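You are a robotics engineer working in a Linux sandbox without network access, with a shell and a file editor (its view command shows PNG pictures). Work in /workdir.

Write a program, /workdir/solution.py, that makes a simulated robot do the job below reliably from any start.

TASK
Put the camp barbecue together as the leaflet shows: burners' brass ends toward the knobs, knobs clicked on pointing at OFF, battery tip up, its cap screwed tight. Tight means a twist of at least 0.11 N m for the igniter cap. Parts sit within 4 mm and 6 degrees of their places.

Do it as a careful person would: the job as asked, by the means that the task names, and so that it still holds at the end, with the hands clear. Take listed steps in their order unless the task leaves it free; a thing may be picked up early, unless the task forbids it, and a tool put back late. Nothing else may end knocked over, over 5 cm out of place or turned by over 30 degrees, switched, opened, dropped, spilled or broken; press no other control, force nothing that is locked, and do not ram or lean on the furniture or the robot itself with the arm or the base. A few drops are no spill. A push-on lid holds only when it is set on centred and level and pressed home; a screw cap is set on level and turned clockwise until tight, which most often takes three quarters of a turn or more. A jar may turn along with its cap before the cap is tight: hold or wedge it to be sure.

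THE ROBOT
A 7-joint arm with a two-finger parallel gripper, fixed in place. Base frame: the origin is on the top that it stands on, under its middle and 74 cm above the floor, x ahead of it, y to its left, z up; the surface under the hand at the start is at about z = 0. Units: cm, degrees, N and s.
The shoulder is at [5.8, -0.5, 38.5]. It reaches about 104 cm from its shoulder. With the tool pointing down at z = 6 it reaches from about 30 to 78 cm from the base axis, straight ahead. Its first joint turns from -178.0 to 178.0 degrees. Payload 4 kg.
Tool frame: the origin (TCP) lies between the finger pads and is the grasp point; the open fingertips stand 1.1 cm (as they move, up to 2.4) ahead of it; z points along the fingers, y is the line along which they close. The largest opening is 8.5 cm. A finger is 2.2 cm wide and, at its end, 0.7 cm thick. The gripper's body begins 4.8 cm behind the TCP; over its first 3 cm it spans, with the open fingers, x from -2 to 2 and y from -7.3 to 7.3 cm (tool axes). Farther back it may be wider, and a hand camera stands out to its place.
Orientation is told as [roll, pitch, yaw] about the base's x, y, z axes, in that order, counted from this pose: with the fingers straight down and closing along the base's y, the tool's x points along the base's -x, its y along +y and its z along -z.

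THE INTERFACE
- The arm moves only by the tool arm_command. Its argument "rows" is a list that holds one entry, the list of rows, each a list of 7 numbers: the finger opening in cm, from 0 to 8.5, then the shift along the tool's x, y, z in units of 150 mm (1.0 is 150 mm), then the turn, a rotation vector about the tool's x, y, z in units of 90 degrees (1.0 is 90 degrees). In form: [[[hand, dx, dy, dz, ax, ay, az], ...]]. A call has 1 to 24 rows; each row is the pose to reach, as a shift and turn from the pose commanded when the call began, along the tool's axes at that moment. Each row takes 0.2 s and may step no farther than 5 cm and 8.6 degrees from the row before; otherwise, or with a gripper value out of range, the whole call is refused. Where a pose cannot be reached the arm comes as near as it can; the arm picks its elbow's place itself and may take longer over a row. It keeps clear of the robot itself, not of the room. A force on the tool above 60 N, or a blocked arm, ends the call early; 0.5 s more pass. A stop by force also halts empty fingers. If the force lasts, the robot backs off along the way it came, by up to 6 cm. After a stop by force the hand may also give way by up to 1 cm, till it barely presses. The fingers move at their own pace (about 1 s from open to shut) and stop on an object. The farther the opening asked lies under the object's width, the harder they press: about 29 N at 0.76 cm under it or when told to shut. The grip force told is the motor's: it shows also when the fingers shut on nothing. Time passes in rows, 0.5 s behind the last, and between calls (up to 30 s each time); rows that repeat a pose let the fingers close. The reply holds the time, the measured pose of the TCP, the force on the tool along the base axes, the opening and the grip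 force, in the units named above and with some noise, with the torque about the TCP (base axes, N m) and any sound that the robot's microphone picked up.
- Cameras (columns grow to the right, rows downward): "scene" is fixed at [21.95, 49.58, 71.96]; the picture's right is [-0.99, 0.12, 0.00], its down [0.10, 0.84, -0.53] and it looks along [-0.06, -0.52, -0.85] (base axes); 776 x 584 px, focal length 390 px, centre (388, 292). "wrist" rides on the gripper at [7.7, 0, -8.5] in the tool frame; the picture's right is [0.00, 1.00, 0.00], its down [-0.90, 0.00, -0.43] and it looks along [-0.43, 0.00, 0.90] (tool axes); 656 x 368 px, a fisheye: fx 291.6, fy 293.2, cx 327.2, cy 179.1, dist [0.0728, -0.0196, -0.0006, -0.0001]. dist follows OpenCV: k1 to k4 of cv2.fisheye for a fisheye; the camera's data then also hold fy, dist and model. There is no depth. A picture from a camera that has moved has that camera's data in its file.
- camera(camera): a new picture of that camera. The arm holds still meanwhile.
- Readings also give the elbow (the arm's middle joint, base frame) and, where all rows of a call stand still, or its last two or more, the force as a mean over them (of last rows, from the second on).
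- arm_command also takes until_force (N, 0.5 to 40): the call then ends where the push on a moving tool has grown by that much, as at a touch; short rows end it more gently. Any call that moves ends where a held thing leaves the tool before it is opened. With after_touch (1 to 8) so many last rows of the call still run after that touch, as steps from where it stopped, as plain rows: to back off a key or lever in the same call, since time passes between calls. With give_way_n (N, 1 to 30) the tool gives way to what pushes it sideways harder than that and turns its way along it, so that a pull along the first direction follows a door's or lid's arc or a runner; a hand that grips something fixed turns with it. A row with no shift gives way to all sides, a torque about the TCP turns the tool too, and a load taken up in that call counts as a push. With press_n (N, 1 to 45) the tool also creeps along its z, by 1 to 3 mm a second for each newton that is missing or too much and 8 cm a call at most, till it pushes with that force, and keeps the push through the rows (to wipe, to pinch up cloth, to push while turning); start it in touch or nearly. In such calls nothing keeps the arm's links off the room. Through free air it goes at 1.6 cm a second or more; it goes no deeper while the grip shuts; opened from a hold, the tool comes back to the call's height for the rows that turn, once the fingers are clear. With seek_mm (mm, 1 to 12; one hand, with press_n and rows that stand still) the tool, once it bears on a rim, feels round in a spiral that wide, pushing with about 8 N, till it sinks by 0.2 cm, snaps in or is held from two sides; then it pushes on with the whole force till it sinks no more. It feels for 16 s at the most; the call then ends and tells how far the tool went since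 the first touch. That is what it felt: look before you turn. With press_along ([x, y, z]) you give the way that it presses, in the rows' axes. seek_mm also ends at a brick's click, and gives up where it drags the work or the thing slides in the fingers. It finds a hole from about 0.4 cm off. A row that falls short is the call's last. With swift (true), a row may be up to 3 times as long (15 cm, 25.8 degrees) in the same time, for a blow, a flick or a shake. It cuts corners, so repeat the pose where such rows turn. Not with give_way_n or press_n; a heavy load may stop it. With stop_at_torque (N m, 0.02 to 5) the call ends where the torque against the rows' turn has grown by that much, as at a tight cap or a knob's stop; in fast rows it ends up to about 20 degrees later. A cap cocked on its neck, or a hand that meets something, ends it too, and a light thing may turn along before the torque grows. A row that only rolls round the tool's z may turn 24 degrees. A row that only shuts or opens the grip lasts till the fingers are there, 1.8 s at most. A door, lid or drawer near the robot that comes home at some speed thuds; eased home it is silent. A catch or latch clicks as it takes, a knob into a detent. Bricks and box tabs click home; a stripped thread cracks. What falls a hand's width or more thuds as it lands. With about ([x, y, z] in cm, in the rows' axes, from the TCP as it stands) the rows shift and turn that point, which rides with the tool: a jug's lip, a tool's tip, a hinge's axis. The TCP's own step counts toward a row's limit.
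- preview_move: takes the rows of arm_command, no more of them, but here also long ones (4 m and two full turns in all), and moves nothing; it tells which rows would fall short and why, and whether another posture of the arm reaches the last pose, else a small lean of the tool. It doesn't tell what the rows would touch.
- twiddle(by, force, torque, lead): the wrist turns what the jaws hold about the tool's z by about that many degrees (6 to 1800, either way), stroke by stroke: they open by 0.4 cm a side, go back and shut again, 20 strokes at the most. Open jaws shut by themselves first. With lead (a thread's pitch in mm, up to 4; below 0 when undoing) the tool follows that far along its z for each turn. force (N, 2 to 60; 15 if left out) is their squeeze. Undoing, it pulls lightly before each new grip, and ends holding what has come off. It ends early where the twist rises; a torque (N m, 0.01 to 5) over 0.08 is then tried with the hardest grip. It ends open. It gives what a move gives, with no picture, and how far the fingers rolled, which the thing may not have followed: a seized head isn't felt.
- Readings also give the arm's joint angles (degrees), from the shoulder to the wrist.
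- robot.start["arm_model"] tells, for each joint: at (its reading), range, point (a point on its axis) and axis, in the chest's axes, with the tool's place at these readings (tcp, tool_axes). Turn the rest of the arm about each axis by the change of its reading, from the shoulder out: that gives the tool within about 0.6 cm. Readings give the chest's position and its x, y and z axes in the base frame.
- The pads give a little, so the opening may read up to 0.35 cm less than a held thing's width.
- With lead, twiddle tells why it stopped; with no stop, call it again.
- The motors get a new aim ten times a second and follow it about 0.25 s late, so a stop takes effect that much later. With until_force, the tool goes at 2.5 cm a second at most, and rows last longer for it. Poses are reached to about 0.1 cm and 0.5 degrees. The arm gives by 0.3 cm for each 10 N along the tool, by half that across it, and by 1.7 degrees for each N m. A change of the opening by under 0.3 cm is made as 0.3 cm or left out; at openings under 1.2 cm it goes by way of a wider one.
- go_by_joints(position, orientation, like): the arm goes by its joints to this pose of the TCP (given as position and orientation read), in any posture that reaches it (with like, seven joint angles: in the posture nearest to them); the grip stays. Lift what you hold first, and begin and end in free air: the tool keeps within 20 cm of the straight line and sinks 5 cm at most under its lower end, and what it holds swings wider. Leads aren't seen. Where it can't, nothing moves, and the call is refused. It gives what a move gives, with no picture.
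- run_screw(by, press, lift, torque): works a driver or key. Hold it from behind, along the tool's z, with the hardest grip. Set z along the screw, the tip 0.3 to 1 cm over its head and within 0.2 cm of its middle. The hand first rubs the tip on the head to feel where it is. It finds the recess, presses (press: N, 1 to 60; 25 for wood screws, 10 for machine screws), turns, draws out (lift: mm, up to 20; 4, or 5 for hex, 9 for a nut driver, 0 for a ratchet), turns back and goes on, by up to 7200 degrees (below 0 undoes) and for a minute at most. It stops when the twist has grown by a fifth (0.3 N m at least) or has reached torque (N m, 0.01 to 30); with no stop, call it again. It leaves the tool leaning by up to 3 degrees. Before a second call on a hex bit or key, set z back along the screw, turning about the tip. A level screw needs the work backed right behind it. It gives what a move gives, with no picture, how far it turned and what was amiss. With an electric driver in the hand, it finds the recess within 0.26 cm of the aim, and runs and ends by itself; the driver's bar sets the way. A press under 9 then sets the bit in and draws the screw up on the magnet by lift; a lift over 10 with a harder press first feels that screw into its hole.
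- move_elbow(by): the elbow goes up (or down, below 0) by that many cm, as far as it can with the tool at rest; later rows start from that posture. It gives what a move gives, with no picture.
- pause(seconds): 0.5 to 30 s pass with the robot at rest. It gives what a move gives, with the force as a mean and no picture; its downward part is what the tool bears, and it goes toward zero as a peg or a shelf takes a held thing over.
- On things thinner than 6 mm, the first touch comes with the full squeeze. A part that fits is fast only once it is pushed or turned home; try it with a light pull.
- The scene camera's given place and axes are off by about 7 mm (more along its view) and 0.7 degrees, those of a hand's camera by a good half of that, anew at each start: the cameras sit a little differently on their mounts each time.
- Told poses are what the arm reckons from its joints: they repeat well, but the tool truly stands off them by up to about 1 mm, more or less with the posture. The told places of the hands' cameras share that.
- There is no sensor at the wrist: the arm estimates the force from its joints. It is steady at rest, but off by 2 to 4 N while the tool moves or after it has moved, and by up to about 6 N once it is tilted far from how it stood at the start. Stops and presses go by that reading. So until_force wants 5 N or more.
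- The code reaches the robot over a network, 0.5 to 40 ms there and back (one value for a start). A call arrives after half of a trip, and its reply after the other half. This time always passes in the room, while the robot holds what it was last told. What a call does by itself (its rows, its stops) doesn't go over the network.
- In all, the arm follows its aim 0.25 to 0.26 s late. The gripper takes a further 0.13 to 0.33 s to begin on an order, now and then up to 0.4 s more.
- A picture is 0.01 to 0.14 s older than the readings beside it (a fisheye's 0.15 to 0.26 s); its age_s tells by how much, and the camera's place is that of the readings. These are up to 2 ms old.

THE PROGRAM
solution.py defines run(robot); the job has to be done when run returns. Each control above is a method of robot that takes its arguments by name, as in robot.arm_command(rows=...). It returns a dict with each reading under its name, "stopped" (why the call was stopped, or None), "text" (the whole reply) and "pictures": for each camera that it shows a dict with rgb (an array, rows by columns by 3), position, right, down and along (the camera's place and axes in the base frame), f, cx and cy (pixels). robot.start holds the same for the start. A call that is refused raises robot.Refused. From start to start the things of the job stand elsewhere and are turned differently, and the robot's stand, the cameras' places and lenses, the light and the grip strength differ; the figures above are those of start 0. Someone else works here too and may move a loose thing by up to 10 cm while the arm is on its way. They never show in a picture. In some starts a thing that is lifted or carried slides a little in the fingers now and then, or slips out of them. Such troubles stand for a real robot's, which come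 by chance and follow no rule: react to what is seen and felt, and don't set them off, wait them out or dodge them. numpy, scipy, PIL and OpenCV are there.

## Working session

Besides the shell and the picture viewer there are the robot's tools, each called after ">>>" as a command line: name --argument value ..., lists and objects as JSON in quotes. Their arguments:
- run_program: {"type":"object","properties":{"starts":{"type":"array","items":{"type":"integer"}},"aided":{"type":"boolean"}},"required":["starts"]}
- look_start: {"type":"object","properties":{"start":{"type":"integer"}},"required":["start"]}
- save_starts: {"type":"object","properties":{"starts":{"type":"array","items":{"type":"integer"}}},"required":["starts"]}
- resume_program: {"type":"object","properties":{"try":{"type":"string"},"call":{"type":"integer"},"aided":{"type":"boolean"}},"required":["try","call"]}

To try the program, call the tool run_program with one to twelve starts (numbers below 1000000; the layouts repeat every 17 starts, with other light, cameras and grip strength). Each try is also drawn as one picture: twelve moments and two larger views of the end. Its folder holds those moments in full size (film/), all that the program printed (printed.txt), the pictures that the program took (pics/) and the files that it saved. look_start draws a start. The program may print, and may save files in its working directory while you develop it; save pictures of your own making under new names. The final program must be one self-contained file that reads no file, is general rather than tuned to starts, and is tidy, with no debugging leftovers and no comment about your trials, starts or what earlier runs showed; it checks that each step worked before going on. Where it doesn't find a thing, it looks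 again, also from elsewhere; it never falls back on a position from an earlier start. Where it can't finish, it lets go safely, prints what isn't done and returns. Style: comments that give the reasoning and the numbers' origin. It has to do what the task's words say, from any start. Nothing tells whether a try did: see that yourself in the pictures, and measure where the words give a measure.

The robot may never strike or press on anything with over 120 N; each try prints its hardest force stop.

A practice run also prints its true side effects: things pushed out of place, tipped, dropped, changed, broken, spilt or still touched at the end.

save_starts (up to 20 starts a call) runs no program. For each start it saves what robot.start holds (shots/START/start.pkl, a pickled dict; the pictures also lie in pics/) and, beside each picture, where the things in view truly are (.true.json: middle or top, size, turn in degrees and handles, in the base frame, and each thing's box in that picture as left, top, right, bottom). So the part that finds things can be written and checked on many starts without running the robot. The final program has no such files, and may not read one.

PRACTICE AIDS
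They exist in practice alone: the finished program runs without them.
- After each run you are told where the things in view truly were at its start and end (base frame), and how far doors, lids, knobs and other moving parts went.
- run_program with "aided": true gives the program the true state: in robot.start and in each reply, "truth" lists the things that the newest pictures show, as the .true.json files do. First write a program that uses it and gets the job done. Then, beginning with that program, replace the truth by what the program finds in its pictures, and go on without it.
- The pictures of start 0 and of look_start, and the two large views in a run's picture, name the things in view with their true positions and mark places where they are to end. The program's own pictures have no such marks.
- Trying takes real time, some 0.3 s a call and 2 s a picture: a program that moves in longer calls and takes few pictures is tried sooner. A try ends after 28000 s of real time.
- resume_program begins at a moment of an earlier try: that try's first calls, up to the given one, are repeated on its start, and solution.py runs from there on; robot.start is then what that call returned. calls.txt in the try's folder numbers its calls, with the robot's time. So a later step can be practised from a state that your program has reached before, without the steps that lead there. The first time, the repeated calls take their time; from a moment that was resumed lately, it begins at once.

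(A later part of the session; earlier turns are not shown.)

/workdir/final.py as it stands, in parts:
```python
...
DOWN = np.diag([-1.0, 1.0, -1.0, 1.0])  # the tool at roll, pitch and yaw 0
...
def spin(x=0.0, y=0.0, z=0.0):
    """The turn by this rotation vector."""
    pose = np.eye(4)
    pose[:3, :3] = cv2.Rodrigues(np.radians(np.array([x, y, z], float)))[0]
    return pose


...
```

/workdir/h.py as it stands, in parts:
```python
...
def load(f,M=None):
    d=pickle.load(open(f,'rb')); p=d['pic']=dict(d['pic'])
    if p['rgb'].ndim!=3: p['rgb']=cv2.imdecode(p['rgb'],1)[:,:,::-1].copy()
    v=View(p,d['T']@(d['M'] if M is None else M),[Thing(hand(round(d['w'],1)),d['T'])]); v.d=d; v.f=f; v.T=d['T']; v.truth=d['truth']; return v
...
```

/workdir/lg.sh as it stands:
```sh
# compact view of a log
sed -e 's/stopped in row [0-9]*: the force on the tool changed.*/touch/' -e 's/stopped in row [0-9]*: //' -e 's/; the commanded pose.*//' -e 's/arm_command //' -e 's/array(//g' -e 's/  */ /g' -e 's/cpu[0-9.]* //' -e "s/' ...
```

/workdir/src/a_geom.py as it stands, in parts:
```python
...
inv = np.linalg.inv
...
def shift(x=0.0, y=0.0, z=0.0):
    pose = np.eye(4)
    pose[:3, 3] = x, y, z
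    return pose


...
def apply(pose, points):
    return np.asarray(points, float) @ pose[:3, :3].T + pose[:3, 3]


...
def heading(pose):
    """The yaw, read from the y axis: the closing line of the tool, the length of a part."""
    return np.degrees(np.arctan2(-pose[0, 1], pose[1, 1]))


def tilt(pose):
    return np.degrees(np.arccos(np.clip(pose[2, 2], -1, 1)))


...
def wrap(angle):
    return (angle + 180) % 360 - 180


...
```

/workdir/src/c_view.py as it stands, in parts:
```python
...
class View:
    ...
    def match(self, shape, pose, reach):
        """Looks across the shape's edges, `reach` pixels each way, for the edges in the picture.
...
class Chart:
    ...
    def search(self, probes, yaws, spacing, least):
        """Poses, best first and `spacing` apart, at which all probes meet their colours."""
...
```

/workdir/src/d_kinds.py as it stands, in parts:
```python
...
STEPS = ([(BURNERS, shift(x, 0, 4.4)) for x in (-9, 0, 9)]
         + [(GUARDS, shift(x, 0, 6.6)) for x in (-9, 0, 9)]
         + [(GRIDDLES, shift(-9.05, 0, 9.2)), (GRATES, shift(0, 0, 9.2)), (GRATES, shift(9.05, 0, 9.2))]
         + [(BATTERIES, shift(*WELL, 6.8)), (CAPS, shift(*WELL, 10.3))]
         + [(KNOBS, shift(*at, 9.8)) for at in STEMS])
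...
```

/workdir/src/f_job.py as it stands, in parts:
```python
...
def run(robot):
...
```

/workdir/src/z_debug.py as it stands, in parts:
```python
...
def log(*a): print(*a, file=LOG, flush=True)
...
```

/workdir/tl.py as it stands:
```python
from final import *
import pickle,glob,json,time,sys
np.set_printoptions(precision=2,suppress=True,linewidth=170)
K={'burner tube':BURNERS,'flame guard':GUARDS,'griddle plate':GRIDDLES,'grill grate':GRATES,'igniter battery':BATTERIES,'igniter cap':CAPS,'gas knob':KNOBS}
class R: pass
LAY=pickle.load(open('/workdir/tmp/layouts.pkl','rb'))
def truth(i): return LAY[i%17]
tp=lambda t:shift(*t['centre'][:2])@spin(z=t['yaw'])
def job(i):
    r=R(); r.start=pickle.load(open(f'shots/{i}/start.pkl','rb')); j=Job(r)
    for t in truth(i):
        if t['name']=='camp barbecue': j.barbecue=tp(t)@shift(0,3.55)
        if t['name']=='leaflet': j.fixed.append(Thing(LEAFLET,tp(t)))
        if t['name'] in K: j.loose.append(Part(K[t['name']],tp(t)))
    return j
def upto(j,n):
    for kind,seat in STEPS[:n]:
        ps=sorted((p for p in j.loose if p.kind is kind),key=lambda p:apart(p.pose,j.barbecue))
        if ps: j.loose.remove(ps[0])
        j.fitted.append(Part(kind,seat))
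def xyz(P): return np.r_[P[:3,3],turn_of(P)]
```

```bash
cd /workdir; for s in 112 115; do echo == $s; sh lg.sh runs/026_start$s 200 | awk '/===== 6/{p=1} p' | head -90; done
```

```text
== 112
 install #303 t464 ===== 6
 plan #303 t464 ('griddle', [-23.6, -19.1, 2.1]), 'w0.3 at[ 4.2 -0.2] yaw90 tilt8', [-9. , 0. , 9.2, 0. , 0. , 0. ]))
 fit recognise [0.13 0.1 2.35] 0.57
 fit recognise [-0.17 0.44 5.48] 0.31
 fit recognise [ 0.1 0.19 -0.94] 0.12
 fit recognise [0.07 0.56 5.39] 0.23
 fit recognise [-0.01 -0.37 -1.85] 0.19
 fit recognise [-0.43 0.17 0.21] 0.16
 fit recognise [-0.14 -0.01 -4.88] 0.12
 fit recognise [-0.93 -0.43 10.39] 0.22
 plan #306 t468 ('griddle', [ -23.6, -19.1, -177.9]), 'w0.3 at[4.2 0. ] yaw90 tilt0', [-9. , 0. , 9.2, 0. , 0. , 0. ]))
 descend #314 t482 -0.04 [-0.9, 1.4, 2.3]
 truth v50 griddle plate [-0.08 0.04 0.18] tilt 1
 fit measure_held [-0.08 0.02 0.1 -0.08 0.24 0.38] 0.64
 take #319 t486 0.36 38.8
 truth v51 griddle plate [ 0.04 -0.11 0.11] tilt 1
 fit measure_held [ 0.01 0.01 0.03 -0.02 -0.07 0.09] 0.59
 fit track_barbecue [-0.02 -0.01 0.01] 0.41
 328 {uf: 6} [38.4, -14.77, 12.11] 0.36 touch
 descend #328 t503 -0.09 [0.8, 3.8, -3.7]
 truth v52 griddle plate [ 0.01 -0.01 0. 179.97] tilt 0
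 fit check_seat [-0.06 0.03 0.1 0.6 -0.18 -0.27] 0.4
 install #334 t509 ===== 7
 plan #334 t509 ('grate', [-36.8, -15.3, 17.4]), 'w4.64 at[0. 0.] yaw90 tilt0', [0. , 0. , 9.2, 0. , 0. , 0. ]))
 fit recognise [0.06 0.1 0.19] 0.68
 fit recognise [ 0.06 -0.12 0.2 ] 0.48
 fit recognise [-0.06 0.16 1.73] 0.04
 fit recognise [-0.05 -0.63 0.2 ] 0.38
 fit recognise [0.04 0.12 1.17] 0.28
 fit recognise [-0.13 -0.79 0.18] 0.36
 fit recognise [-0.79 -0.19 -1.34] 0.1
 fit recognise [-0.02 -0.65 0.21] 0.35
 plan #337 t514 ('grate', [-36.8, -15.3, 17.6]), 'w4.64 at[0. 0.] yaw90 tilt0', [0. , 0. , 9.2, 0. , 0. , 0. ]))
 descend #344 t522 0.02 [-1.4, 2.5, 2.1]
 truth v54 grill grate [ 0.08 -0.08 -0.01] tilt 0
 fit measure_held [-0.02 0.03 0.01 -0.21 0.28 0.16] 0.66
 take #349 t528 4.64 41.0
 truth v55 grill grate [ 0.05 -0.1 0. ] tilt 0
 fit measure_held [-0. 0. 0. -0.09 0.03 0. ] 0.32
 fit track_barbecue [-0.02 0.03 -0.01] 0.34
 359 {uf: 6} [35.05, -11.34, 11.39] 4.64 touch
 descend #359 t545 -0.04 [1.0, 0.2, -2.9]
 truth v56 grill grate [ 0.02 0.02 0. -0.03] tilt 0
 fit check_seat [-0.03 0.04 -0.03 -0.33 0.1 -0.38] 0.2
 install #365 t551 ===== 8
 plan #365 t551 None
 drag #375 t571 [ 64.18 -26.74 6.3 ]
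 survey #399 t604 grate[-35.9 -11.2 70.4] knob[ 16.3 -21.1 5.1] knob[ 8.9 -21.2 2.4] knob[ -5.6 -23.9 -174.8] ignit[ 15.2 -29.2 0. ] batte[ 22.1 -11.2 -0. ] [-42.7 10.7 6. ]
 install #399 t604 ===== 8
 plan #399 t604 ('grate', [-35.9, -11.2, 70.4]), 'w4.64 at[0. 0.] yaw90 tilt0', [ 9. , 0. , 9.2, 0. , -9. , 0. ]))
 fit recognise [ 0.11 -0.1 -0.16] 0.67
 fit recognise [ 0.11 -0.2 -0.16] 0.46
 fit recognise [-0.01 0.1 1.3 ] 0.04
 fit recognise [-0. -0.61 -0.16] 0.37
 fit recognise [-0.06 -0.73 -0.2 ] 0.35
 fit recognise [0.11 0.45 2.66] 0.35
 fit recognise [ 0.05 -0.38 -0.19] 0.33
 fit recognise [-0.27 -0.22 -1.7 ] 0.1
 plan #402 t610 ('grate', [-35.9, -11.2, 70.3]), 'w4.64 at[0. 0.] yaw90 tilt0', [ 9. , 0. , 9.2, 0. , -9. , 0. ]))
 descend #409 t618 0.05 [2.1, 0.9, 3.2]
 truth v65 grill grate [0.08 0.01 0. ] tilt 0
 fit measure_held [ 0.03 0.03 -0. -0.15 -0.13 0.23] 0.65
 take #414 t623 4.64 42.6
 truth v66 grill grate [0.01 0.06 0.61] tilt 9
 fit measure_held [ 0. -0. -0. 0.09 -0.02 0.12] 0.41
 fit track_barbecue [-0.01 0.09 -0.01] 0.32
 424 {uf: 6} [29.04, -5.0, 12.11] 4.64 touch
 425 {uf: 6} [29.06, -5.01, 12.11] 4.64 touch
 descend #425 t640 0.63 [-0.9, 0.4, -3.0]
 truth v67 grill grate [-0.03 0.1 0.62] tilt 9
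 fit measure_held [ 0. -0. 0.01 -0.16 -0. 0.06] 0.42
 fit track_barbecue [-0.01 0.07 -0.01] 0.34
 435 {uf: 6} [29.09, -4.92, 12.14] 4.64 touch
 436 {uf: 6} [29.1, -4.92, 12.12] 4.64 touch
 descend #436 t651 0.63 [-0.2, 3.6, -0.7]
 truth v68 grill grate [-0.07 0.13 0.64] tilt 9
 fit measure_held [ 0. -0. -0. -0.09 -0.08 0.06] 0.42
 fit track_barbecue [-0.01 0.07 -0.01] 0.33
 446 {uf: 6} [28.92, -5.16, 12.12] 4.64 touch
 447 {uf: 6} [28.94, -5.14, 12.1] 4.64 touch
 descend #447 t663 0.61 [0.0, 1.1, 0.0]
 truth v69 grill grate [-0.03 0.12 0.64] tilt 9
 fit measure_held [ 0. -0. 0. -0.2 -0.01 0.01] 0.42
 fit track_barbecue [-0.01 0.04 -0.01] 0.35
 456 {uf: 6} [29.27, -4.8, 12.71] 4.64 touch
 457 {uf: 6} [29.31, -4.81, 12.7] 4.64 touch
 descend #457 t673 1.22 [-0.9, -0.3, -3.7]
 truth v70 grill grate [-0. 0.17 1.16] tilt 9
 fit measure_held [-0.12 -0.01 -0.01 -0.42 3.62 -0.02] 0.41
 fit track_barbecue [-0.01 0.08 -0.01] 0.32
== 115
 install #238 t359 ===== 6
 plan #238 t359 ('griddle', [-23.7, -17.7, 176.3]), 'w0.3 at[4.2 0. ] yaw90 tilt0', [-9. , 0. , 9.2, 0. , 0. , 0. ]))
 fit recognise [ 0.17 0.15 -0.04] 0.56
 fit recognise [-0.08 -0.13 -3.08] 0.3
 fit recognise [ 0.34 0.13 -1.55] 0.39
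 fit recognise [-0.28 0.02 -4.6 ] 0.23
 fit recognise [ 0.04 -0.63 -1.77] 0.21
 fit recognise [-0.42 -0.17 7.41] 0.12
 fit recognise [0.01 0.03 2.96] 0.08
 fit recognise [-0.06 -0.03 3.55] 0.03
 plan #242 t369 ('griddle', [-23.8, -17.8, 176.2]), 'w0.3 at[4.2 0. ] yaw90 tilt0', [-9. , 0. , 9.2, 0. , 0. , 0. ]))
 descend #249 t378 0.01 [1.0, -0.6, 1.7]
 truth v37 griddle plate [0.05 0.02 0.12] tilt 1
 fit measure_held [-0.09 0.02 0.14 -0.34 0.4 0.23] 0.52
 take #254 t383 0.36 37.1
 truth v38 griddle plate [ 0.04 -0.04 0.12] tilt 1
 fit measure_held [ 0.04 0.01 0.04 -0.06 -0.22 0.16] 0.46
 fit track_barbecue [-0.01 -0. 0. ] 0.46
 264 {uf: 6} [38.44, -12.15, 12.15] 0.36 touch
 descend #264 t400 -0.13 [-2.4, 1.8, -2.2]
 truth v39 griddle plate [ 0.08 -0.16 0. -179.42] tilt 0
 fit check_seat [ 0. -0.11 -0.02 -0.14 0. 0.29] 0.43
 install #270 t406 ===== 7
 plan #270 t406 ('grate', [-36. , -19.5, 10. ]), 'w4.64 at[0. 0.] yaw90 tilt0', [0. , 0. , 9.2, 0. , 0. , 0. ]))
 fit recognise [ 0.08 -0.18 -0.05] 0.72
 fit recognise [ 0.09 -0.41 -0.03] 0.46
 fit recognise [-0.09 -0.31 -0.04] 0.39
 fit recognise [ 0.02 -0.23 -0.03] 0.39
 fit recognise [-0.03 -0.68 -0.04] 0.41
 fit recognise [-0.06 -0.42 -0.06] 0.41
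 fit recognise [-0.07 -0.01 1.41] 0.05
 fit recognise [-0.09 -0.59 -0.05] 0.31
 plan #273 t411 ('grate', [-36.1, -19.6, 10. ]), 'w4.64 at[0. 0.] yaw90 tilt0', [0. , 0. , 9.2, 0. , 0. , 0. ]))
 descend #280 t420 0.01 [0.1, 1.6, 2.2]
 truth v41 grill grate [ 0.06 -0.03 -0.02] tilt 0
 fit measure_held [-0.01 0.04 0.03 -0.36 0.39 0.41] 0.65
 take #285 t425 4.63 39.8
 truth v42 grill grate [ 0.02 -0.03 -0.04] tilt 0
 fit measure_held [-0. 0. 0. 0. -0.01 0.02] 0.32
 fit track_barbecue [-0.04 0.03 -0.01] 0.31
 295 {uf: 6} [35.15, -8.76, 11.53] 4.63 touch
 descend #295 t442 -0.04 [-0.2, 2.4, 3.1]
 truth v43 grill grate [0.01 0.01 0. 0.58] tilt 0
 fit check_seat [-0.07 0.03 -0.01 -0.16 0.02 -0.26] 0.21
 install #301 t448 ===== 8
 plan #301 t448 None
 drag #311 t469 [ 65.16 -20.2 6.43]
 survey #335 t502 grate[-36.1 -16.1 124.4] knob[ -3.5 -27.1 -170.7] knob[ -4.3 -21.2 177.3] knob[-12.1 -21.2 32.5] ignit[ 8.6 -22.7 -0. ] batte[27.3 -3.1 -0. ] [-45. 13.4 0. ]
 install #335 t502 ===== 8
 plan #335 t502 ('grate', [-36.1, -16.1, 124.4]), 'w4.64 at[0. 0.] yaw90 tilt0', [ 9. , 0. , 9.2, -14.1, -0. , 179.4]))
 fit recognise [ 0.1 -0.04 -0.6 ] 0.65
 fit recognise [-0.12 -0.25 -0.59] 0.45
 fit recognise [-0.44 0.02 0.99] 0.05
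 fit recognise [-0.03 -0.52 -0.6 ] 0.33
 fit recognise [-0. -0.58 -0.58] 0.38
 fit recognise [-0.04 -0.5 -0.62] 0.36
 fit recognise [ 0.18 -0.17 2.27] 0.31
 fit recognise [0.06 0.47 2.23] 0.34
 plan #339 t512 ('grate', [-36.1, -16.2, 123.8]), 'w4.64 at[0. 0.] yaw90 tilt0', [ 9. , 0. , 9.2, -14.1, -0. , 179.4]))
 descend #346 t521 0.04 [0.3, 1.2, 6.4]
 truth v52 grill grate [-0.02 -0.04 0.04] tilt 0
 fit measure_held [-0.05 0.04 0.02 -0.14 0.08 0.38] 0.66
 take #351 t526 4.63 39.3
 truth v53 grill grate [ 0.06 -0.24 0.66] tilt 9
 fit measure_held [ 0.02 0. -0.01 0.06 -0.04 0.01] 0.39
 fit track_barbecue [-0.02 -0.02 0. ] 0.29
 361 {uf: 6} [29.15, -2.43, 12.03] 4.63 touch
 362 {uf: 6} [29.18, -2.46, 12.02] 4.63 touch
 descend #362 t543 0.66 [0.3, 2.0, 1.6]
 truth v54 grill grate [-0.01 -0.22 0.57] tilt 9
 fit measure_held [ 0.01 0. -0. 0.18 -0.14 0.05] 0.38
 fit track_barbecue [-0.01 -0.04 -0. ] 0.29
 372 {uf: 6} [29.12, -2.45, 11.99] 4.63 touch
 373 {uf: 6} [29.14, -2.44, 11.98] 4.63 touch
 descend #373 t554 0.62 [-0.3, 1.4, -1.6]
 truth v55 grill grate [ 0.09 -0.23 0.65] tilt 9
 fit measure_held [0. 0. 0. 0.16 0.01 0.04] 0.39
 fit track_barbecue [-0.01 -0.01 0. ] 0.24
 382 {uf: 6} [28.98, -2.6, 12.0] 4.63 touch
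 383 {uf: 6} [28.98, -2.59, 12.0] 4.63 touch
 descend #383 t565 0.64 [-0.2, 1.7, 0.1]
 truth v56 grill grate [ 0.01 -0.31 0.72] tilt 9
 fit measure_held [-0.01 0. -0. 0.08 0.25 0.03] 0.39
 fit track_barbecue [ 0.01 -0.01 -0. ] 0.31
 392 {uf: 6} [29.34, -2.31, 12.58] 4.63 touch
 393 {uf: 6} [29.31, -2.3, 12.59] 4.63 touch
 descend #393 t574 1.23 [-0.3, 0.8, -2.5]
 truth v57 grill grate [ 0.08 -0.31 1.14] tilt 9
 fit measure_held [ 0.11 0.01 -0. 0.36 -3.75 -0.11] 0.36
 fit track_barbecue [ 0. -0.02 -0. ] 0.3
```

```bash
cd /workdir; sh lg.sh runs/026_start115 200 | grep -v "fit recog" | tail -22; tail -12 runs/026_start115/err.txt; echo ======; sh lg.sh runs/026_start106 200 | grep -v "fit recog" | awk '/===== 13/{p=1} p' | head -100
```

```text
 fit track_barbecue [-0. 0.01 0. ] 0.31
 862 {uf: 6} [29.45, -2.43, 12.09] 4.63 touch
 863 {uf: 6} [29.43, -2.43, 12.1] 4.63 touch
 descend #863 t1173 0.61 [-0.8, -0.6, -0.9]
 truth v122 grill grate [-0.02 -0.29 0.65] tilt 9
 fit measure_held [ 0. 0.01 -0. 0.15 -0.12 0.04] 0.37
 fit track_barbecue [ 0.02 -0. 0. ] 0.31
 873 {uf: 6} [29.13, -2.58, 12.12] 4.63 touch
 874 {uf: 6} [29.12, -2.57, 12.09] 4.63 touch
 descend #874 t1184 0.6 [-1.3, -0.7, -3.1]
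 truth v123 grill grate [-0.07 -0.24 0.64] tilt 9
 fit measure_held [-0.02 0.01 -0. 0.18 0.01 0.06] 0.42
 fit track_barbecue [-0.04 0.17 0.01] 0.31
 883 {uf: 6} [29.53, -2.23, 12.75] 4.63 touch
 884 {uf: 6} [29.53, -2.28, 12.75] 4.63 touch
 descend #884 t1195 1.26 [-1.1, 2.1, 1.2]
!! SETBACK install 885 the grate does not go into its seat [29.53 -2.25 15.33] 4.63
 892 {uf: 6} [71.38, -24.38, 2.3] 4.63 touch
 descend #892 t1212 -0.03 [0.4, 2.0, 2.9]
 withdraw #895 t1219 cpu0.2
!! SETBACK measure_barbecue 897 the arm fell short of its aim [ 71.36 -24.54 21.97] 5.4
!! SETBACK withdraw 900 the arm fell short of its aim [ 71.33 -24.53 23.02] 6.19
884 follow descend [ 0. -0.  0.] err [0. 0. 0.] [-0.  0.  0.] [   0   33   13  136  -25   25 -100] 1194.7 T
885 follow lower [0.  0.  2.5] err [-0.    0.03  0.05] [ 0.1  0.1 -0. ] [   3   28   17  135  -21   30 -103] 1195.8 
886 rest withdraw [0. 0. 0.] err [-0.01  0.02  0.01] [ 0.1  0.1 -0. ] [   3   28   17  135  -22   30 -103] 1196.8 
887 follow withdraw [0.  0.  3.5] err [0.01 0.07 0.04] [ 0.1  0.1 -0. ] [   6   22   21  133  -17   38 -108] 1198.3 
890 follow travel [ 42.3 -22.2 -13. ] err [-0.04 -0.07 -0.09] [-0.3 -0.   0.1] [ -16   83   33   21  -34   83 -165] 1208.3 
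891 follow descend [-0.2  0.1 -2. ] err [-0.14 -0.03 -0.23] [-0.3  0.1 -0. ] [ -15   84   33   23  -34   81 -164] 1209.8 
892 follow descend [-0.2 -0.1 -1.5] err [0. 0. 0.] [-0. -0. -0.] [ -16   87   33   20  -34   82 -166] 1212.3 T
893 grip let_go [0. 0. 0.] err [0.05 0.01 0.05] [-0. -0. -0.] [ -16   87   33   20  -34   82 -166] 1213.8 
894 follow let_go [ 0.3 -0.1  3.5] err [ 0.06 -0.03  0.02] [ 0.4 -0.3  0.1] [ -16   84   33   19  -33   85 -166] 1215.1 
895 follow withdraw [-0.   0.  16.2] err [-0.28 -0.11 -0.06] [ 0.3 -0.8 -0.1] [ -21   78  -15    2   14  104 -172] 1219.1 
898 rest withdraw [0. 0. 0.] err [0.01 0.   0.  ] [-0. -0. -0.] [ -21   78  -15    2   14  104 -172] 1221.0 
899 grip let_go [0. 0. 0.] err [0.01 0.   0.  ] [-0. -0. -0.] [ -21   78  -15    2   14  104 -172] 1222.1 
======
 install #486 t785 ===== 13
 plan #486 t785 ('knob', [ -3.8, -23. , 105.4]), 'w1.2 at[0. 0.6] yaw90 tilt24', [ 2.5, -13. , 9.8, 0. , 0. , 0. ]))
 plan #490 t792 ('knob', [ -3.8, -23. , 107.7]), 'w1.2 at[0. 0.6] yaw90 tilt24', [ 2.5, -13. , 9.8, 0. , 0. , 0. ]))
 descend #497 t801 -0.02 [0.2, 0.9, 0.9]
 truth v72 gas knob [-0.08 0.01 -0.01] tilt 0
 fit measure_held [-0. -0. -0.05 0. -0.01 -0. ] 0.26
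 take #502 t805 1.19 31.2
 truth v73 gas knob [-0.03 0.01 0.06] tilt 0
 fit measure_held [-0. 0. 0. -0. 0. 0.] 0.21
 fit track_barbecue [-0.02 -0.1 0. ] 0.33
 511 {uf: 6} [51.73, 10.07, 14.74] 1.19 touch
 512 {uf: 6} [51.71, 10.06, 14.72] 1.19 touch
 descend #512 t819 1.04 [0.8, 0.3, -0.3]
 truth v74 gas knob [-0.06 0.01 -0. ] tilt 0
 fit measure_held [-0. -0. -0. 0. 0. -0.] 0.22
 fit track_barbecue [-0.01 -0.12 0. ] 0.32
 521 {uf: 6} [51.71, 10.04, 14.69] 1.19 touch
 522 {uf: 6} [51.69, 10.05, 14.21] 1.19 touch
 descend #522 t829 0.53 [1.3, 0.4, -1.6]
 truth v75 gas knob [-0.03 0.01 -0.02] tilt 0
 fit measure_held [-0. -0. 0. 0. 0. -0.] 0.22
 fit track_barbecue [-0.01 -0.1 -0.01] 0.32
 531 {uf: 6} [51.56, 9.82, 14.8] 1.19 touch
 532 {uf: 6} [51.57, 9.85, 14.8] 1.19 touch
 descend #532 t838 1.12 [1.9, -0.7, -0.4]
 truth v76 gas knob [-0.05 0.05 0. ] tilt 0
 fit measure_held [ 0. -0. 0.02 0. 0. -0. ] 0.19
 fit track_barbecue [-0.02 -0.09 0. ] 0.33
 541 {uf: 6} [51.83, 10.16, 14.82] 1.19 touch
 542 {uf: 6} [51.82, 10.19, 14.82] 1.19 touch
 descend #542 t847 1.13 [1.1, 2.9, -2.1]
 truth v77 gas knob [-0.04 -0.01 -0.01] tilt 0
 fit measure_held [-0. 0. -0. -0. -0.01 -0. ] 0.21
 fit track_barbecue [-0.02 -0.11 0. ] 0.34
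 550 {uf: 6} [51.54, 10.1, 14.78] 1.19 touch
 551 {uf: 6} [51.55, 10.13, 14.78] 1.19 touch
 descend #551 t856 1.09 [1.2, 0.0, 1.2]
 truth v78 gas knob [-0.04 0.09 0. ] tilt 0
 fit measure_held [-0. -0. -0.01 0. -0. -0. ] 0.22
 fit track_barbecue [-0.02 -0.1 -0.02] 0.32
 560 {uf: 6} [51.89, 9.9, 14.82] 1.19 touch
 561 {uf: 6} [51.89, 9.91, 14.82] 1.19 touch
 descend #561 t865 1.14 [1.3, 1.9, -0.1]
 truth v79 gas knob [-0.05 0.08 0.03] tilt 1
 fit measure_held [ 0. 0. 0. -0. 0. -0.] 0.21
 fit track_barbecue [-0.02 -0.12 -0.02] 0.32
 569 {uf: 6} [51.4, 9.78, 14.82] 1.19 touch
 570 {uf: 6} [51.38, 9.77, 14.82] 1.19 touch
 descend #570 t874 1.14 [1.3, -0.4, -1.0]
 truth v80 gas knob [-0.07 -0. 0.04] tilt 0
 fit measure_held [-0. 0. 0.01 -0. -0. -0. ] 0.21
 fit track_barbecue [-0.03 -0.08 -0.01] 0.32
 579 {uf: 6} [51.93, 10.37, 14.8] 1.19 touch
 580 {uf: 6} [51.95, 10.32, 14.8] 1.19 touch
 descend #580 t883 1.11 [0.3, 1.9, 1.2]
!! SETBACK install 581 the knob does not go into its seat [51.92 10.38 16.88] 1.19
 587 {uf: 6} [63.98, 12.69, 3.93] 1.19 touch
 descend #587 t896 0.04 [-0.5, 0.8, -0.4]
 withdraw #590 t900 cpu0.1
!! SETBACK measure_barbecue 592 the arm fell short of its aim [65.09 11.97 29.97] 2.0
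!! SETBACK withdraw 595 the arm fell short of its aim [65.16 11.94 30.29] 2.81
!! SETBACK withdraw 598 the arm fell short of its aim [65.13 11.82 30.63] 3.59
!! SETBACK withdraw 601 the arm fell short of its aim [65.15 11.72 31.01] 4.4
!! SETBACK withdraw 604 the arm fell short of its aim [65.19 11.67 31.32] 5.21
```

```bash
cd /workdir; cat > tmp/knobs.py <<'E'
import sys,re; sys.path.insert(0,'/workdir')
from h import *
import ast
def one(run,name='gas knob'):
    L=open(run+'/log.txt').read().split('\n'); out=[]; cur=None; pos=None
    for l in L:
        m=re.match(r'\s+truth v(\d+) '+name,l)
        if m and os.path.exists(f'{run}/v{int(m[1]):03d}_lower.pkl'): cur=int(m[1]); continue
        m=re.search(r"until_force': 6\} (\[.*?\])",l)
        if m: pos=np.array(ast.literal_eval(m[1]))
        m=re.match(r'\s+descend #(\d+) t\d+ cpu\S+ (\S+)',l)
        if m and cur:
            d=pickle.load(open(f'{run}/v{cur:03d}_lower.pkl','rb')); cur=None
            if not d['truth']: continue
            T=d['T']; H=T@d['held'][1]
            ts=[t for t in d['truth'] if t['name']==name]; bs=[t for t in d['truth'] if 'barb' in t['name']]
            if not bs: continue
            t=min(ts,key=lambda t:np.linalg.norm(t['centre']-H[:3,3])); Bt=tp(bs[0])@shift(0,3.55)
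            seat=STEPS[d['step']][1]
            c=np.array(t['centre'])+pos-T[:3,3]
            e=apply(inv(Bt@seat),c)
            out.append((run[5:],d['step'],float(m[2]),e[:2],wrap(t['yaw']-heading(Bt)),t['tilt'],180-tilt(T),d['w'],(inv(Bt)@d['B'])[:2,3]))
    return out
if __name__=='__main__':
    for r in sorted(glob.glob('runs/02[56]_*')):
        if not os.path.exists(r+'/log.txt'): continue
        for o in one(r): print(o[0],o[1],'h%.2f'%o[2],o[3],'r%.2f'%np.linalg.norm(o[3]),'yaw%.1f'%o[4],'t',o[5],'p%.0f'%o[6],'w%.1f'%o[7],'B',o[8])
E
python tmp/knobs.py; grep -n seek -r old/*.py old/src*/*.py | head
```

```text
026_start103 11 h0.09 [-0.   -0.15] r0.15 yaw0.0 t 0 p0 w1.2 B [-0.05  0.04]
026_start103 12 h0.06 [ 0.03 -0.1 ] r0.10 yaw0.0 t 1 p0 w1.2 B [-0.05  0.04]
026_start103 13 h0.06 [-0.   -0.03] r0.03 yaw0.0 t 0 p0 w1.2 B [-0.05  0.04]
026_start106 11 h0.04 [0.05 0.04] r0.06 yaw0.0 t 0 p12 w1.2 B [ 0.07 -0.01]
026_start106 12 h0.15 [ 0.08 -0.07] r0.10 yaw0.0 t 0 p0 w1.2 B [ 0.07 -0.01]
026_start106 13 h1.04 [ 0.08 -0.14] r0.16 yaw0.0 t 0 p24 w1.2 B [ 0.07 -0.01]
026_start106 13 h0.53 [ 0.08 -0.07] r0.11 yaw0.0 t 0 p24 w1.2 B [ 0.07 -0.01]
026_start106 13 h1.12 [0.02 0.14] r0.14 yaw0.0 t 0 p24 w1.2 B [ 0.07 -0.01]
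026_start106 13 h1.13 [ 0.05 -0.27] r0.28 yaw0.0 t 0 p24 w1.2 B [ 0.07 -0.01]
026_start106 13 h1.09 [ 0.25 -0.05] r0.26 yaw0.0 t 0 p24 w1.2 B [ 0.07 -0.01]
026_start106 13 h1.14 [-0.23 -0.14] r0.27 yaw0.0 t 0 p24 w1.2 B [ 0.07 -0.01]
026_start106 13 h1.14 [0.02 0.34] r0.34 yaw0.0 t 1 p24 w1.2 B [ 0.07 -0.01]
026_start106 13 h1.11 [ 0.11 -0.45] r0.46 yaw0.0 t 0 p24 w1.2 B [ 0.07 -0.01]
026_start109 11 h0.08 [-0.    0.02] r0.02 yaw0.0 t 0 p0 w1.2 B [0.01 0.02]
026_start109 12 h0.86 [-0.05 -0.11] r0.12 yaw0.0 t 0 p0 w1.2 B [0.01 0.02]
026_start109 12 h0.01 [-0.06  0.02] r0.06 yaw-1.0 t 1 p0 w1.2 B [0.01 0.02]
026_start109 13 h0.94 [-0.03 -0.07] r0.08 yaw0.0 t 0 p12 w1.2 B [0.01 0.02]
026_start109 13 h0.87 [-0.01 -0.01] r0.01 yaw0.0 t 0 p12 w1.2 B [0.01 0.02]
026_start109 13 h0.90 [-0.1   0.05] r0.12 yaw-1.0 t 0 p12 w1.2 B [0.01 0.02]
026_start109 13 h0.93 [-0.1  -0.29] r0.31 yaw0.0 t 0 p12 w1.2 B [0.01 0.02]
026_start109 13 h0.95 [ 0.17 -0.15] r0.23 yaw0.0 t 0 p12 w1.2 B [0.01 0.02]
026_start109 13 h0.92 [-0.19 -0.09] r0.21 yaw0.0 t 0 p12 w1.2 B [0.01 0.02]
026_start109 13 h0.94 [-0.    0.26] r0.26 yaw0.0 t 0 p12 w1.2 B [0.01 0.02]
026_start109 13 h0.93 [-0.03 -0.53] r0.53 yaw0.0 t 0 p12 w1.2 B [0.01 0.02]
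026_start109 13 h0.96 [-0.04 -0.05] r0.07 yaw0.0 t 0 p0 w1.2 B [0.05 0.06]
026_start109 13 h1.02 [-0.18 -0.05] r0.19 yaw-1.0 t 0 p0 w1.2 B [0.05 0.06]
026_start109 13 h0.94 [0.   0.04] r0.04 yaw0.0 t 1 p0 w1.2 B [0.05 0.06]
026_start109 13 h1.02 [-0.05 -0.16] r0.17 yaw0.0 t 0 p0 w1.2 B [0.05 0.06]
026_start109 13 h0.97 [0.06 0.05] r0.08 yaw0.0 t 0 p0 w1.2 B [0.05 0.06]
026_start109 13 h1.03 [-0.21 -0.09] r0.23 yaw-1.0 t 0 p0 w1.2 B [0.05 0.06]
026_start109 13 h1.02 [-0.07  0.35] r0.36 yaw0.0 t 0 p0 w1.2 B [0.05 0.06]
026_start109 13 h1.02 [-0.13 -0.47] r0.49 yaw0.0 t 0 p0 w1.2 B [0.05 0.06]
026_start109 13 h0.13 [-0.05  0.05] r0.07 yaw0.0 t 0 p12 w1.2 B [0.01 0.05]
026_start110 11 h0.15 [-0.09  0.04] r0.10 yaw-1.0 t 0 p0 w1.2 B [-0.05  0.02]
026_start110 12 h0.15 [ 0.02 -0.01] r0.02 yaw0.0 t 0 p0 w1.2 B [-0.05  0.02]
026_start110 13 h0.13 [-0.09  0.06] r0.11 yaw0.0 t 0 p12 w1.2 B [-0.05  0.02]
026_start111 11 h0.85 [-0.   -0.07] r0.07 yaw0.0 t 0 p0 w1.2 B [-0.   -0.03]
026_start111 11 h0.87 [-0.12 -0.03] r0.13 yaw-1.0 t 1 p1 w1.2 B [-0.   -0.03]
026_start111 11 h0.91 [0.01 0.14] r0.14 yaw0.0 t 1 p0 w1.2 B [-0.   -0.03]
026_start111 11 h0.94 [-0.05 -0.23] r0.23 yaw0.0 t 0 p0 w1.2 B [-0.   -0.03]
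026_start111 11 h0.88 [ 0.09 -0.04] r0.10 yaw-1.0 t 1 p1 w1.2 B [-0.   -0.03]
026_start111 11 h0.93 [-0.21 -0.13] r0.25 yaw0.0 t 0 p0 w1.2 B [-0.   -0.03]
026_start111 11 h0.92 [-0.07  0.3 ] r0.31 yaw0.0 t 0 p0 w1.2 B [-0.   -0.03]
026_start111 11 h0.93 [-0.11 -0.54] r0.56 yaw0.0 t 0 p0 w1.2 B [-0.   -0.03]
026_start111 11 h0.01 [ 0.05 -0.04] r0.06 yaw0.0 t 0 p0 w1.2 B [-0.01 -0.01]
026_start111 12 h0.13 [-0.01  0.02] r0.02 yaw0.0 t 0 p0 w1.2 B [-0.01 -0.01]
026_start111 13 h0.16 [ 0.   -0.03] r0.03 yaw-6.0 t 0 p12 w3.4 B [-0.01 -0.01]
026_start113 11 h0.92 [-0.05 -0.  ] r0.05 yaw0.0 t 0 p0 w1.2 B [-0.07 -0.08]
026_start113 11 h-0.04 [-0.08  0.02] r0.08 yaw0.0 t 0 p0 w1.2 B [-0.07 -0.08]
026_start113 12 h0.88 [-0.09  0.02] r0.09 yaw0.0 t 0 p0 w1.2 B [-0.07 -0.08]
026_start113 12 h0.01 [-0.09  0.07] r0.11 yaw0.0 t 0 p0 w1.2 B [-0.07 -0.08]
026_start113 13 h0.02 [-0.04 -0.06] r0.07 yaw0.0 t 0 p0 w1.2 B [-0.07 -0.08]
026_start114 11 h0.14 [-0.11  0.1 ] r0.15 yaw0.0 t 0 p0 w1.2 B [ 0.03 -0.01]
026_start114 12 h0.03 [-0.05  0.06] r0.08 yaw-1.0 t 0 p0 w1.2 B [ 0.03 -0.01]
026_start114 13 h1.03 [-0.07 -0.04] r0.08 yaw-3.0 t 0 p12 w3.5 B [ 0.03 -0.01]
026_start114 13 h0.24 [-0.12 -0.07] r0.14 yaw-3.0 t 1 p12 w3.5 B [ 0.03 -0.01]
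026_start117 11 h0.18 [-0.09 -0.  ] r0.09 yaw0.0 t 0 p0 w1.2 B [-0.   -0.01]
026_start117 12 h1.01 [-0.11 -0.07] r0.14 yaw0.0 t 1 p12 w1.2 B [-0.   -0.01]
026_start117 12 h0.18 [-0.09 -0.1 ] r0.13 yaw0.0 t 1 p12 w1.2 B [-0.   -0.01]
026_start117 13 h0.97 [-0.08 -0.  ] r0.08 yaw0.0 t 0 p24 w1.2 B [-0.   -0.01]
026_start117 13 h0.17 [-0.06 -0.05] r0.08 yaw0.0 t 0 p24 w1.2 B [-0.   -0.01]
026_start118 11 h0.88 [-0.02  0.02] r0.03 yaw0.0 t 0 p0 w1.2 B [ 0.02 -0.  ]
026_start118 11 h0.94 [-0.13  0.07] r0.15 yaw-1.0 t 1 p1 w1.2 B [ 0.02 -0.  ]
026_start118 11 h1.00 [-0.1   0.33] r0.34 yaw-1.0 t 0 p0 w1.2 B [ 0.02 -0.  ]
026_start118 11 h1.04 [-0.1  -0.17] r0.20 yaw-1.0 t 0 p0 w1.2 B [ 0.02 -0.  ]
026_start118 11 h1.00 [0.22 0.08] r0.23 yaw-1.0 t 0 p1 w1.2 B [ 0.02 -0.  ]
026_start118 11 h1.04 [-0.29  0.07] r0.30 yaw-1.0 t 0 p0 w1.2 B [ 0.02 -0.  ]
026_start118 11 h1.02 [-0.16  0.43] r0.46 yaw-1.0 t 0 p0 w1.2 B [ 0.02 -0.  ]
026_start118 11 h1.03 [-0.09 -0.27] r0.29 yaw-1.0 t 0 p0 w1.2 B [ 0.02 -0.  ]
026_start118 11 h0.90 [-0.09  0.  ] r0.09 yaw-1.0 t 0 p0 w1.2 B [-0.01 -0.01]
026_start118 11 h0.01 [-0.11  0.02] r0.11 yaw-1.0 t 0 p0 w1.2 B [-0.01 -0.01]
026_start118 12 h0.03 [0.02 0.14] r0.14 yaw-1.0 t 0 p0 w1.2 B [-0.01 -0.01]
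026_start118 13 h0.96 [-0.15 -0.18] r0.24 yaw-1.0 t 0 p24 w1.2 B [-0.01 -0.01]
026_start118 13 h0.97 [-0.22 -0.15] r0.26 yaw0.0 t 0 p24 w1.2 B [-0.01 -0.01]
026_start118 13 h0.92 [-0.14  0.07] r0.15 yaw-1.0 t 1 p24 w1.2 B [-0.01 -0.01]
026_start118 13 h0.96 [-0.17 -0.35] r0.38 yaw-1.0 t 0 p24 w1.2 B [-0.01 -0.01]
026_start118 13 h-0.00 [0. 0.] r0.00 yaw-1.0 t 0 p24 w1.2 B [-0.01 -0.01]
```

```bash
cd /workdir; cat > tmp/x_seek.py <<'E'
def run(robot):
    s=robot.start
    T=shift(*s["position"])@spin(*Rotation.from_euler("xyz",s["orientation"],degrees=True).as_rotvec(degrees=True))@DOWN
    print(s['position'],s['orientation'],s['width'])
    r=robot.arm_command(rows=[[[0,0,0,0,0,0,0]]*5],press_n=22,seek_mm=5,press_along=(-T[2,:3]).tolist())
    print(r['text'])
    r=robot.arm_command(rows=[[[0,0,0,0,0,0,0]]*5],press_n=25,press_along=(-T[2,:3]).tolist())
    print(r['text'][:500])
    r=robot.arm_command(rows=[[[2.4,0,0,0,0,0,0]],])
    r=robot.arm_command(rows=[[[2.4,0,0,-.3,0,0,0]],])
E
cat final.py tmp/x_seek.py > solution.py; sh lg.sh runs/026_start109 200 | grep -v "fit " | awk '/===== 13/{p=1} p' | head -30
```

```text
 install #534 t848 ===== 13
 plan #534 t848 ('knob', [-14.3, -20.6, 17.3]), 'w1.2 at[-0. -0.3] yaw90 tilt12', [ 2.5, -13. , 9.8, 0. , 0. , 0. ]))
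 plan #537 t852 ('knob', [-14.4, -20.5, 17.5]), 'w1.2 at[-0. -0.3] yaw90 tilt12', [ 2.5, -13. , 9.8, 0. , 0. , 0. ]))
 descend #544 t860 -0.02 [1.5, -1.6, -0.6]
 truth v80 gas knob [ 0.07 0.03 -0.03] tilt 0
 take #549 t865 1.21 30.3
 truth v81 gas knob [ 0.04 -0.05 -0.09] tilt 0
 557 {uf: 6} [51.2, 2.09, 14.73] 1.21 touch
 558 {uf: 6} [51.21, 2.09, 14.74] 1.21 touch
 descend #558 t877 0.94 [1.0, -2.5, -0.9]
 truth v82 gas knob [ 0.03 -0.03 -0.11] tilt 0
 567 {uf: 6} [51.1, 2.04, 14.63] 1.21 touch
 568 {uf: 6} [51.14, 2.04, 14.68] 1.21 touch
 descend #568 t886 0.87 [1.0, -1.3, 0.2]
 truth v83 gas knob [ 0.08 0.01 -0.15] tilt 0
 577 {uf: 6} [51.11, 1.95, 14.68] 1.21 touch
 578 {uf: 6} [51.09, 1.93, 14.71] 1.21 touch
 descend #578 t896 0.9 [2.9, -0.8, 2.0]
 truth v84 gas knob [ 0.02 -0.03 -0.16] tilt 0
 587 {uf: 6} [51.39, 2.21, 14.76] 1.21 touch
 588 {uf: 6} [51.4, 2.21, 14.76] 1.21 touch
 descend #588 t905 0.93 [2.7, -2.0, -0.5]
 truth v85 gas knob [ 0.03 -0.02 -0.2 ] tilt 0
 597 {uf: 6} [51.09, 2.27, 14.77] 1.21 touch
 598 {uf: 6} [51.1, 2.27, 14.77] 1.21 touch
 descend #598 t915 0.95 [2.5, -2.2, 0.3]
 truth v86 gas knob [ 0.07 -0.07 -0.21] tilt 0
 606 {uf: 6} [51.32, 1.93, 14.77] 1.21 touch
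 607 {uf: 6} [51.32, 1.93, 14.77] 1.21 touch
 descend #607 t924 0.92 [2.0, -1.0, -0.5]
```

>>> resume_program --try "026_start106" --call 551 --aided true

```text
start 106: the program ran to its end; ended at 869 s after 4 calls; force stops 0; side effects: none; picture: runs/027_start106/film.png
truly, at the start (base frame, cm): camp barbecue middle [47.1, 1.8, 5.5], turned 135.0 degrees; burner tube middle [43.7, 26.8, 0.8], turned 136.0 degrees; burner tube middle [35.7, 27.3, 0.8], turned 131.0 degrees; burner tube middle [34.1, 33.3, 0.8], turned 142.0 degrees; flame guard middle [29.8, 37.5, 1.1], turned 134.0 degrees; flame guard middle [20.8, 44.5, 1.1], turned 138.0 degrees; flame guard middle [7.7, 51.7, 1.1], turned -26.0 degrees; griddle plate middle [72.5, -6.7, 1.1], turned 135.0 degrees; grill grate middle [76.2, -20.8, 0.6], turned -53.0 degrees; grill grate middle [90.3, -36.3, 0.6], turned -67.0 degrees; igniter battery middle [24.5, 22.0, 2.5], turned -56.0 degrees; gas knob middle [68.6, 4.8, 1.4], turned 103.0 degrees; gas knob middle [63.5, 12.9, 1.4], turned -119.0 degrees; gas knob middle [62.2, 19.7, 1.4], turned 128.0 degrees; igniter cap middle [53.5, 19.9, 1.5], turned -70.0 degrees; battery block middle [30.0, 16.6, 1.1], turned 135.0 degrees
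truly, at the end (base frame, cm): camp barbecue middle [47.1, 1.8, 5.5], turned 135.0 degrees; burner tube middle [50.9, -7.0, 5.2], turned 135.0 degrees; flame guard middle [44.5, -0.7, 7.7], turned 135.0 degrees; flame guard middle [38.2, 5.8, 7.7], turned -45.0 degrees; griddle plate middle [51.0, -7.2, 10.3], turned -45.0 degrees; grill grate middle [44.6, -0.7, 9.8], turned -45.0 degrees; grill grate middle [38.2, 5.7, 9.8], turned -45.0 degrees; gas knob middle [61.2, 1.1, 11.2], turned 135.0 degrees; gas knob middle [52.0, 10.3, 11.2], turned 132.0 degrees; gas knob middle [56.6, 5.7, 11.2], turned 135.0 degrees; igniter cap middle [46.5, 15.8, 11.2], turned -68.0 degrees; battery block middle [30.0, 16.6, 1.1], turned 135.0 degrees
[51.56, 10.15, 14.77] [0.4, 24.1, -137.4] 1.19
t: 864.7
position: [51.54, 9.99, 13.69]
orientation: [0.7, 26.5, -137.8]
wrist_force: [5.8, 1.4, 0.8]
mean force: [3.51, -0.97, 7.64]
torque: [-0.22, 0.81, -0.04]
width: 1.19
grip_force: 32.0
joint angles: [-25.2, 45.7, -37.8, 124.2, -63.4, -9.6, 108.2]
elbow: [32.7, -13.31, 68.09]
joints allow a turn about the tool's z of: [310.0, -210.0]
the tool went since the first touch: [-0.07, -0.09, -0.15]
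chest position: [0.01, -0.01, 38.47]
chest axes: [[1.0, 0.0, 0.0], [0.0, 1.0, 0.0], [0.0, 0.0, 1.0]]
heard: snap
stopped in row 5: it sank and bears again, or is held from two sides; the commanded pose is now the measured one
t: 866.2
position: [51.53, 9.99, 13.68]
orientation: [0.9, 26.9, -137.7]
wrist_force: [-0.5, -1.5, 25.2]
mean force: [0.27, -1.3, 21.49]
torque: [-0.13, 0.88, -0.05]
width: 1.19
grip_force: 31.9
joint angles: [-26.3, 46.5, -39.4, 124.6, -61.8, -11.0, 107.2]
elbow: [32.79, -14.01, 67.71]
joints allow a turn about the tool's z of: [310.0, -210.0]
chest position: [-0.0, -0.01, 38.47]
chest axes: [[1.0, 0.0, 0.0004], [0.0, 1.0, 0.0001], [-0.0004, -0.0001, 1.0]]
```

```bash
cd /workdir; for r in runs/026_*; do echo == $r; grep -n -B3 -A7 "left the tool" $r/log.txt | grep -v "fit recog" | sed -e 's/stopped in row [0-9]*: //' -e 's/array(//g' -e 's/  */ /g' | cut -c1-210 | grep -E "left the tool|TRUTH|take #|SETB"; grep -E "SETBACK" $r/log.txt | cut -c1-120| grep -v "left the" | head -8; done; grep -l "left the tool" runs/02[015]*/printed.txt runs/02[015]*/log.txt 2>/dev/null
```

```text
== runs/026_start103
16: 50 arm_command {} [34.87, 25.96, 6.22] 0.0 the held thing left the tool; the commanded pose is now the measured one 
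17:!! SETBACK take 50 the held thing left the tool; the commanded pose is now the measured one [34.87 25.96 6.22] 0.0
21- TRUTH
== runs/026_start105
62- take #117 t167 cpu0.1 2.18 43.3
63: 118 arm_command {} [43.27, 26.12, 14.91] 0.0 the held thing left the tool; the commanded pose is now the measured one 
64:!! SETBACK install 118 the held thing left the tool; the commanded pose is now the measured one [43.27 26.12 14.91] 0.0
68- TRUTH er tube[ 21.6 -18.7 1.1]y35t90 er tube[-8.9 -0.1 5.2]y1t0 er tube[ 0.1 -0. 5.2]y1t0
!! SETBACK take 172 the fingers did not close on the burner [42.94 28.4   2.66] 1.6
!! SETBACK measure_barbecue 193 the barbecue's edges cannot be made out [44.44  5.64 19.95] 2.42
!! SETBACK take 245 the fingers did not close on the burner [42.76 29.04  2.68] 1.6
!! SETBACK measure_barbecue 266 the barbecue's edges cannot be made out [41.8   3.16 19.88] 2.42
== runs/026_start106
!! SETBACK install 581 the knob does not go into its seat [51.92 10.38 16.88] 1.19
!! SETBACK measure_barbecue 592 the arm fell short of its aim [65.09 11.97 29.97] 2.0
!! SETBACK withdraw 595 the arm fell short of its aim [65.16 11.94 30.29] 2.81
!! SETBACK withdraw 598 the arm fell short of its aim [65.13 11.82 30.63] 3.59
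!! SETBACK withdraw 601 the arm fell short of its aim [65.15 11.72 31.01] 4.4
!! SETBACK withdraw 604 the arm fell short of its aim [65.19 11.67 31.32] 5.21
== runs/026_start109
!! SETBACK install 627 the knob does not go into its seat [51.47  2.36 17.05] 1.21
!! SETBACK install 768 the knob does not go into its seat [51.26  2.04 16.8 ] 1.21
== runs/026_start110
== runs/026_start111
!! SETBACK install 552 the knob does not go into its seat [59.21 -0.57 16.81] 1.2
== runs/026_start112
106- take #188 t279 cpu0.1 4.4 42.0
107: 189 arm_command {} [15.98, 32.93, 15.91] 3.16 thud the held thing left the tool; the commanded pose is now the measured one 
108:!! SETBACK install 189 the held thing left the tool; the commanded pose is now the measured one [15.98 32.93 15.91] 3.16
112- TRUTH er tube[-8.9 -0.1 5.2]y-0t0 er tube[0. 0. 5.2]y1t0 er tube[9.1 0. 5.2]y1t0 e guard[-9. 0.1 7.7]y1t0
!! SETBACK install 501 the grate does not go into its seat [29.46 -4.69 15.3 ] 4.64
!! SETBACK install 646 the grate does not go into its seat [29.46 -4.79 15.34] 4.64
!! SETBACK install 796 the grate does not go into its seat [29.33 -4.77 15.16] 4.64
!! SETBACK install 945 the grate does not go into its seat [29.38 -4.7  15.57] 4.64
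== runs/026_start113
== runs/026_start114
!! SETBACK take 288 the fingers did not close on the grate [ 73.81 -22.07   2.4 ] 0.0
!! SETBACK measure_barbecue 294 the arm fell short of its aim [ 73.48 -21.98  27.97] 1.28
!! SETBACK measure_barbecue 300 the arm fell short of its aim [41.88 -2.65 27.86] 2.08
== runs/026_start115
!! SETBACK install 437 the grate does not go into its seat [29.53 -2.25 15.07] 4.63
!! SETBACK install 587 the grate does not go into its seat [29.32 -2.13 15.29] 4.63
!! SETBACK install 738 the grate does not go into its seat [29.61 -2.01 15.28] 4.63
!! SETBACK install 885 the grate does not go into its seat [29.53 -2.25 15.33] 4.63
!! SETBACK measure_barbecue 897 the arm fell short of its aim [ 71.36 -24.54  21.97] 5.4
!! SETBACK withdraw 900 the arm fell short of its aim [ 71.33 -24.53  23.02] 6.19
== runs/026_start117
84: 144 arm_command {} [29.17, 36.55, 5.88] 0.0 the held thing left the tool; the commanded pose is now the measured one 
85:!! SETBACK take 144 the held thing left the tool; the commanded pose is now the measured one [29.17 36.55 5.88] 0.0
89- TRUTH er tube[ 8.9 -0.1 5.2]y0t0 er tube[-9. 0. 5.2]y0t0 er tube[-0. -0.1 5.2]y0t0
== runs/026_start118
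175: 315 arm_command {} [72.32, -13.19, 5.72] 3.47 the held thing left the tool; the commanded pose is now the measured one 
176:!! SETBACK take 315 the held thing left the tool; the commanded pose is now the measured one [ 72.32 -13.19 5.72] 3.47
180- TRUTH er tube[-8.9 -0. 5.2]y1t0 er tube[-0. 0.1 5.2]y1t0 e guard[-9.1 -0. 7.7]y1t0 e guard[-0.1 0.2 7.7]y1t0 e guard[9. 0.2 7.7]y-179t0 e plate[-9.1 -0.1 10.3]y-179t0
195- take #374 t570 cpu0.1 4.65 27.4
196: 375 arm_command {} [72.51, -13.27, 13.8] 2.83 the held thing left the tool; the commanded pose is now the measured one 
197:!! SETBACK install 375 the held thing left the tool; the commanded pose is now the measured one [ 72.51 -13.27 13.8 ] 2.83
201- TRUTH er tube[-8.9 -0. 5.2]y1t0 er tube[-0. 0.1 5.2]y1t0 e guard[-9.1 -0. 7.7]y1t0 e guard[-0.1 0.2 7.7]y1t0 e guard[9. 0.2 7.7]y-179t0 e plate[-9.1 -0.1 10.3]y-179t0
!! SETBACK install 669 the knob does not go into its seat [61.38  0.51 16.92] 1.2
runs/021_start5/printed.txt
runs/021_start5/log.txt
```

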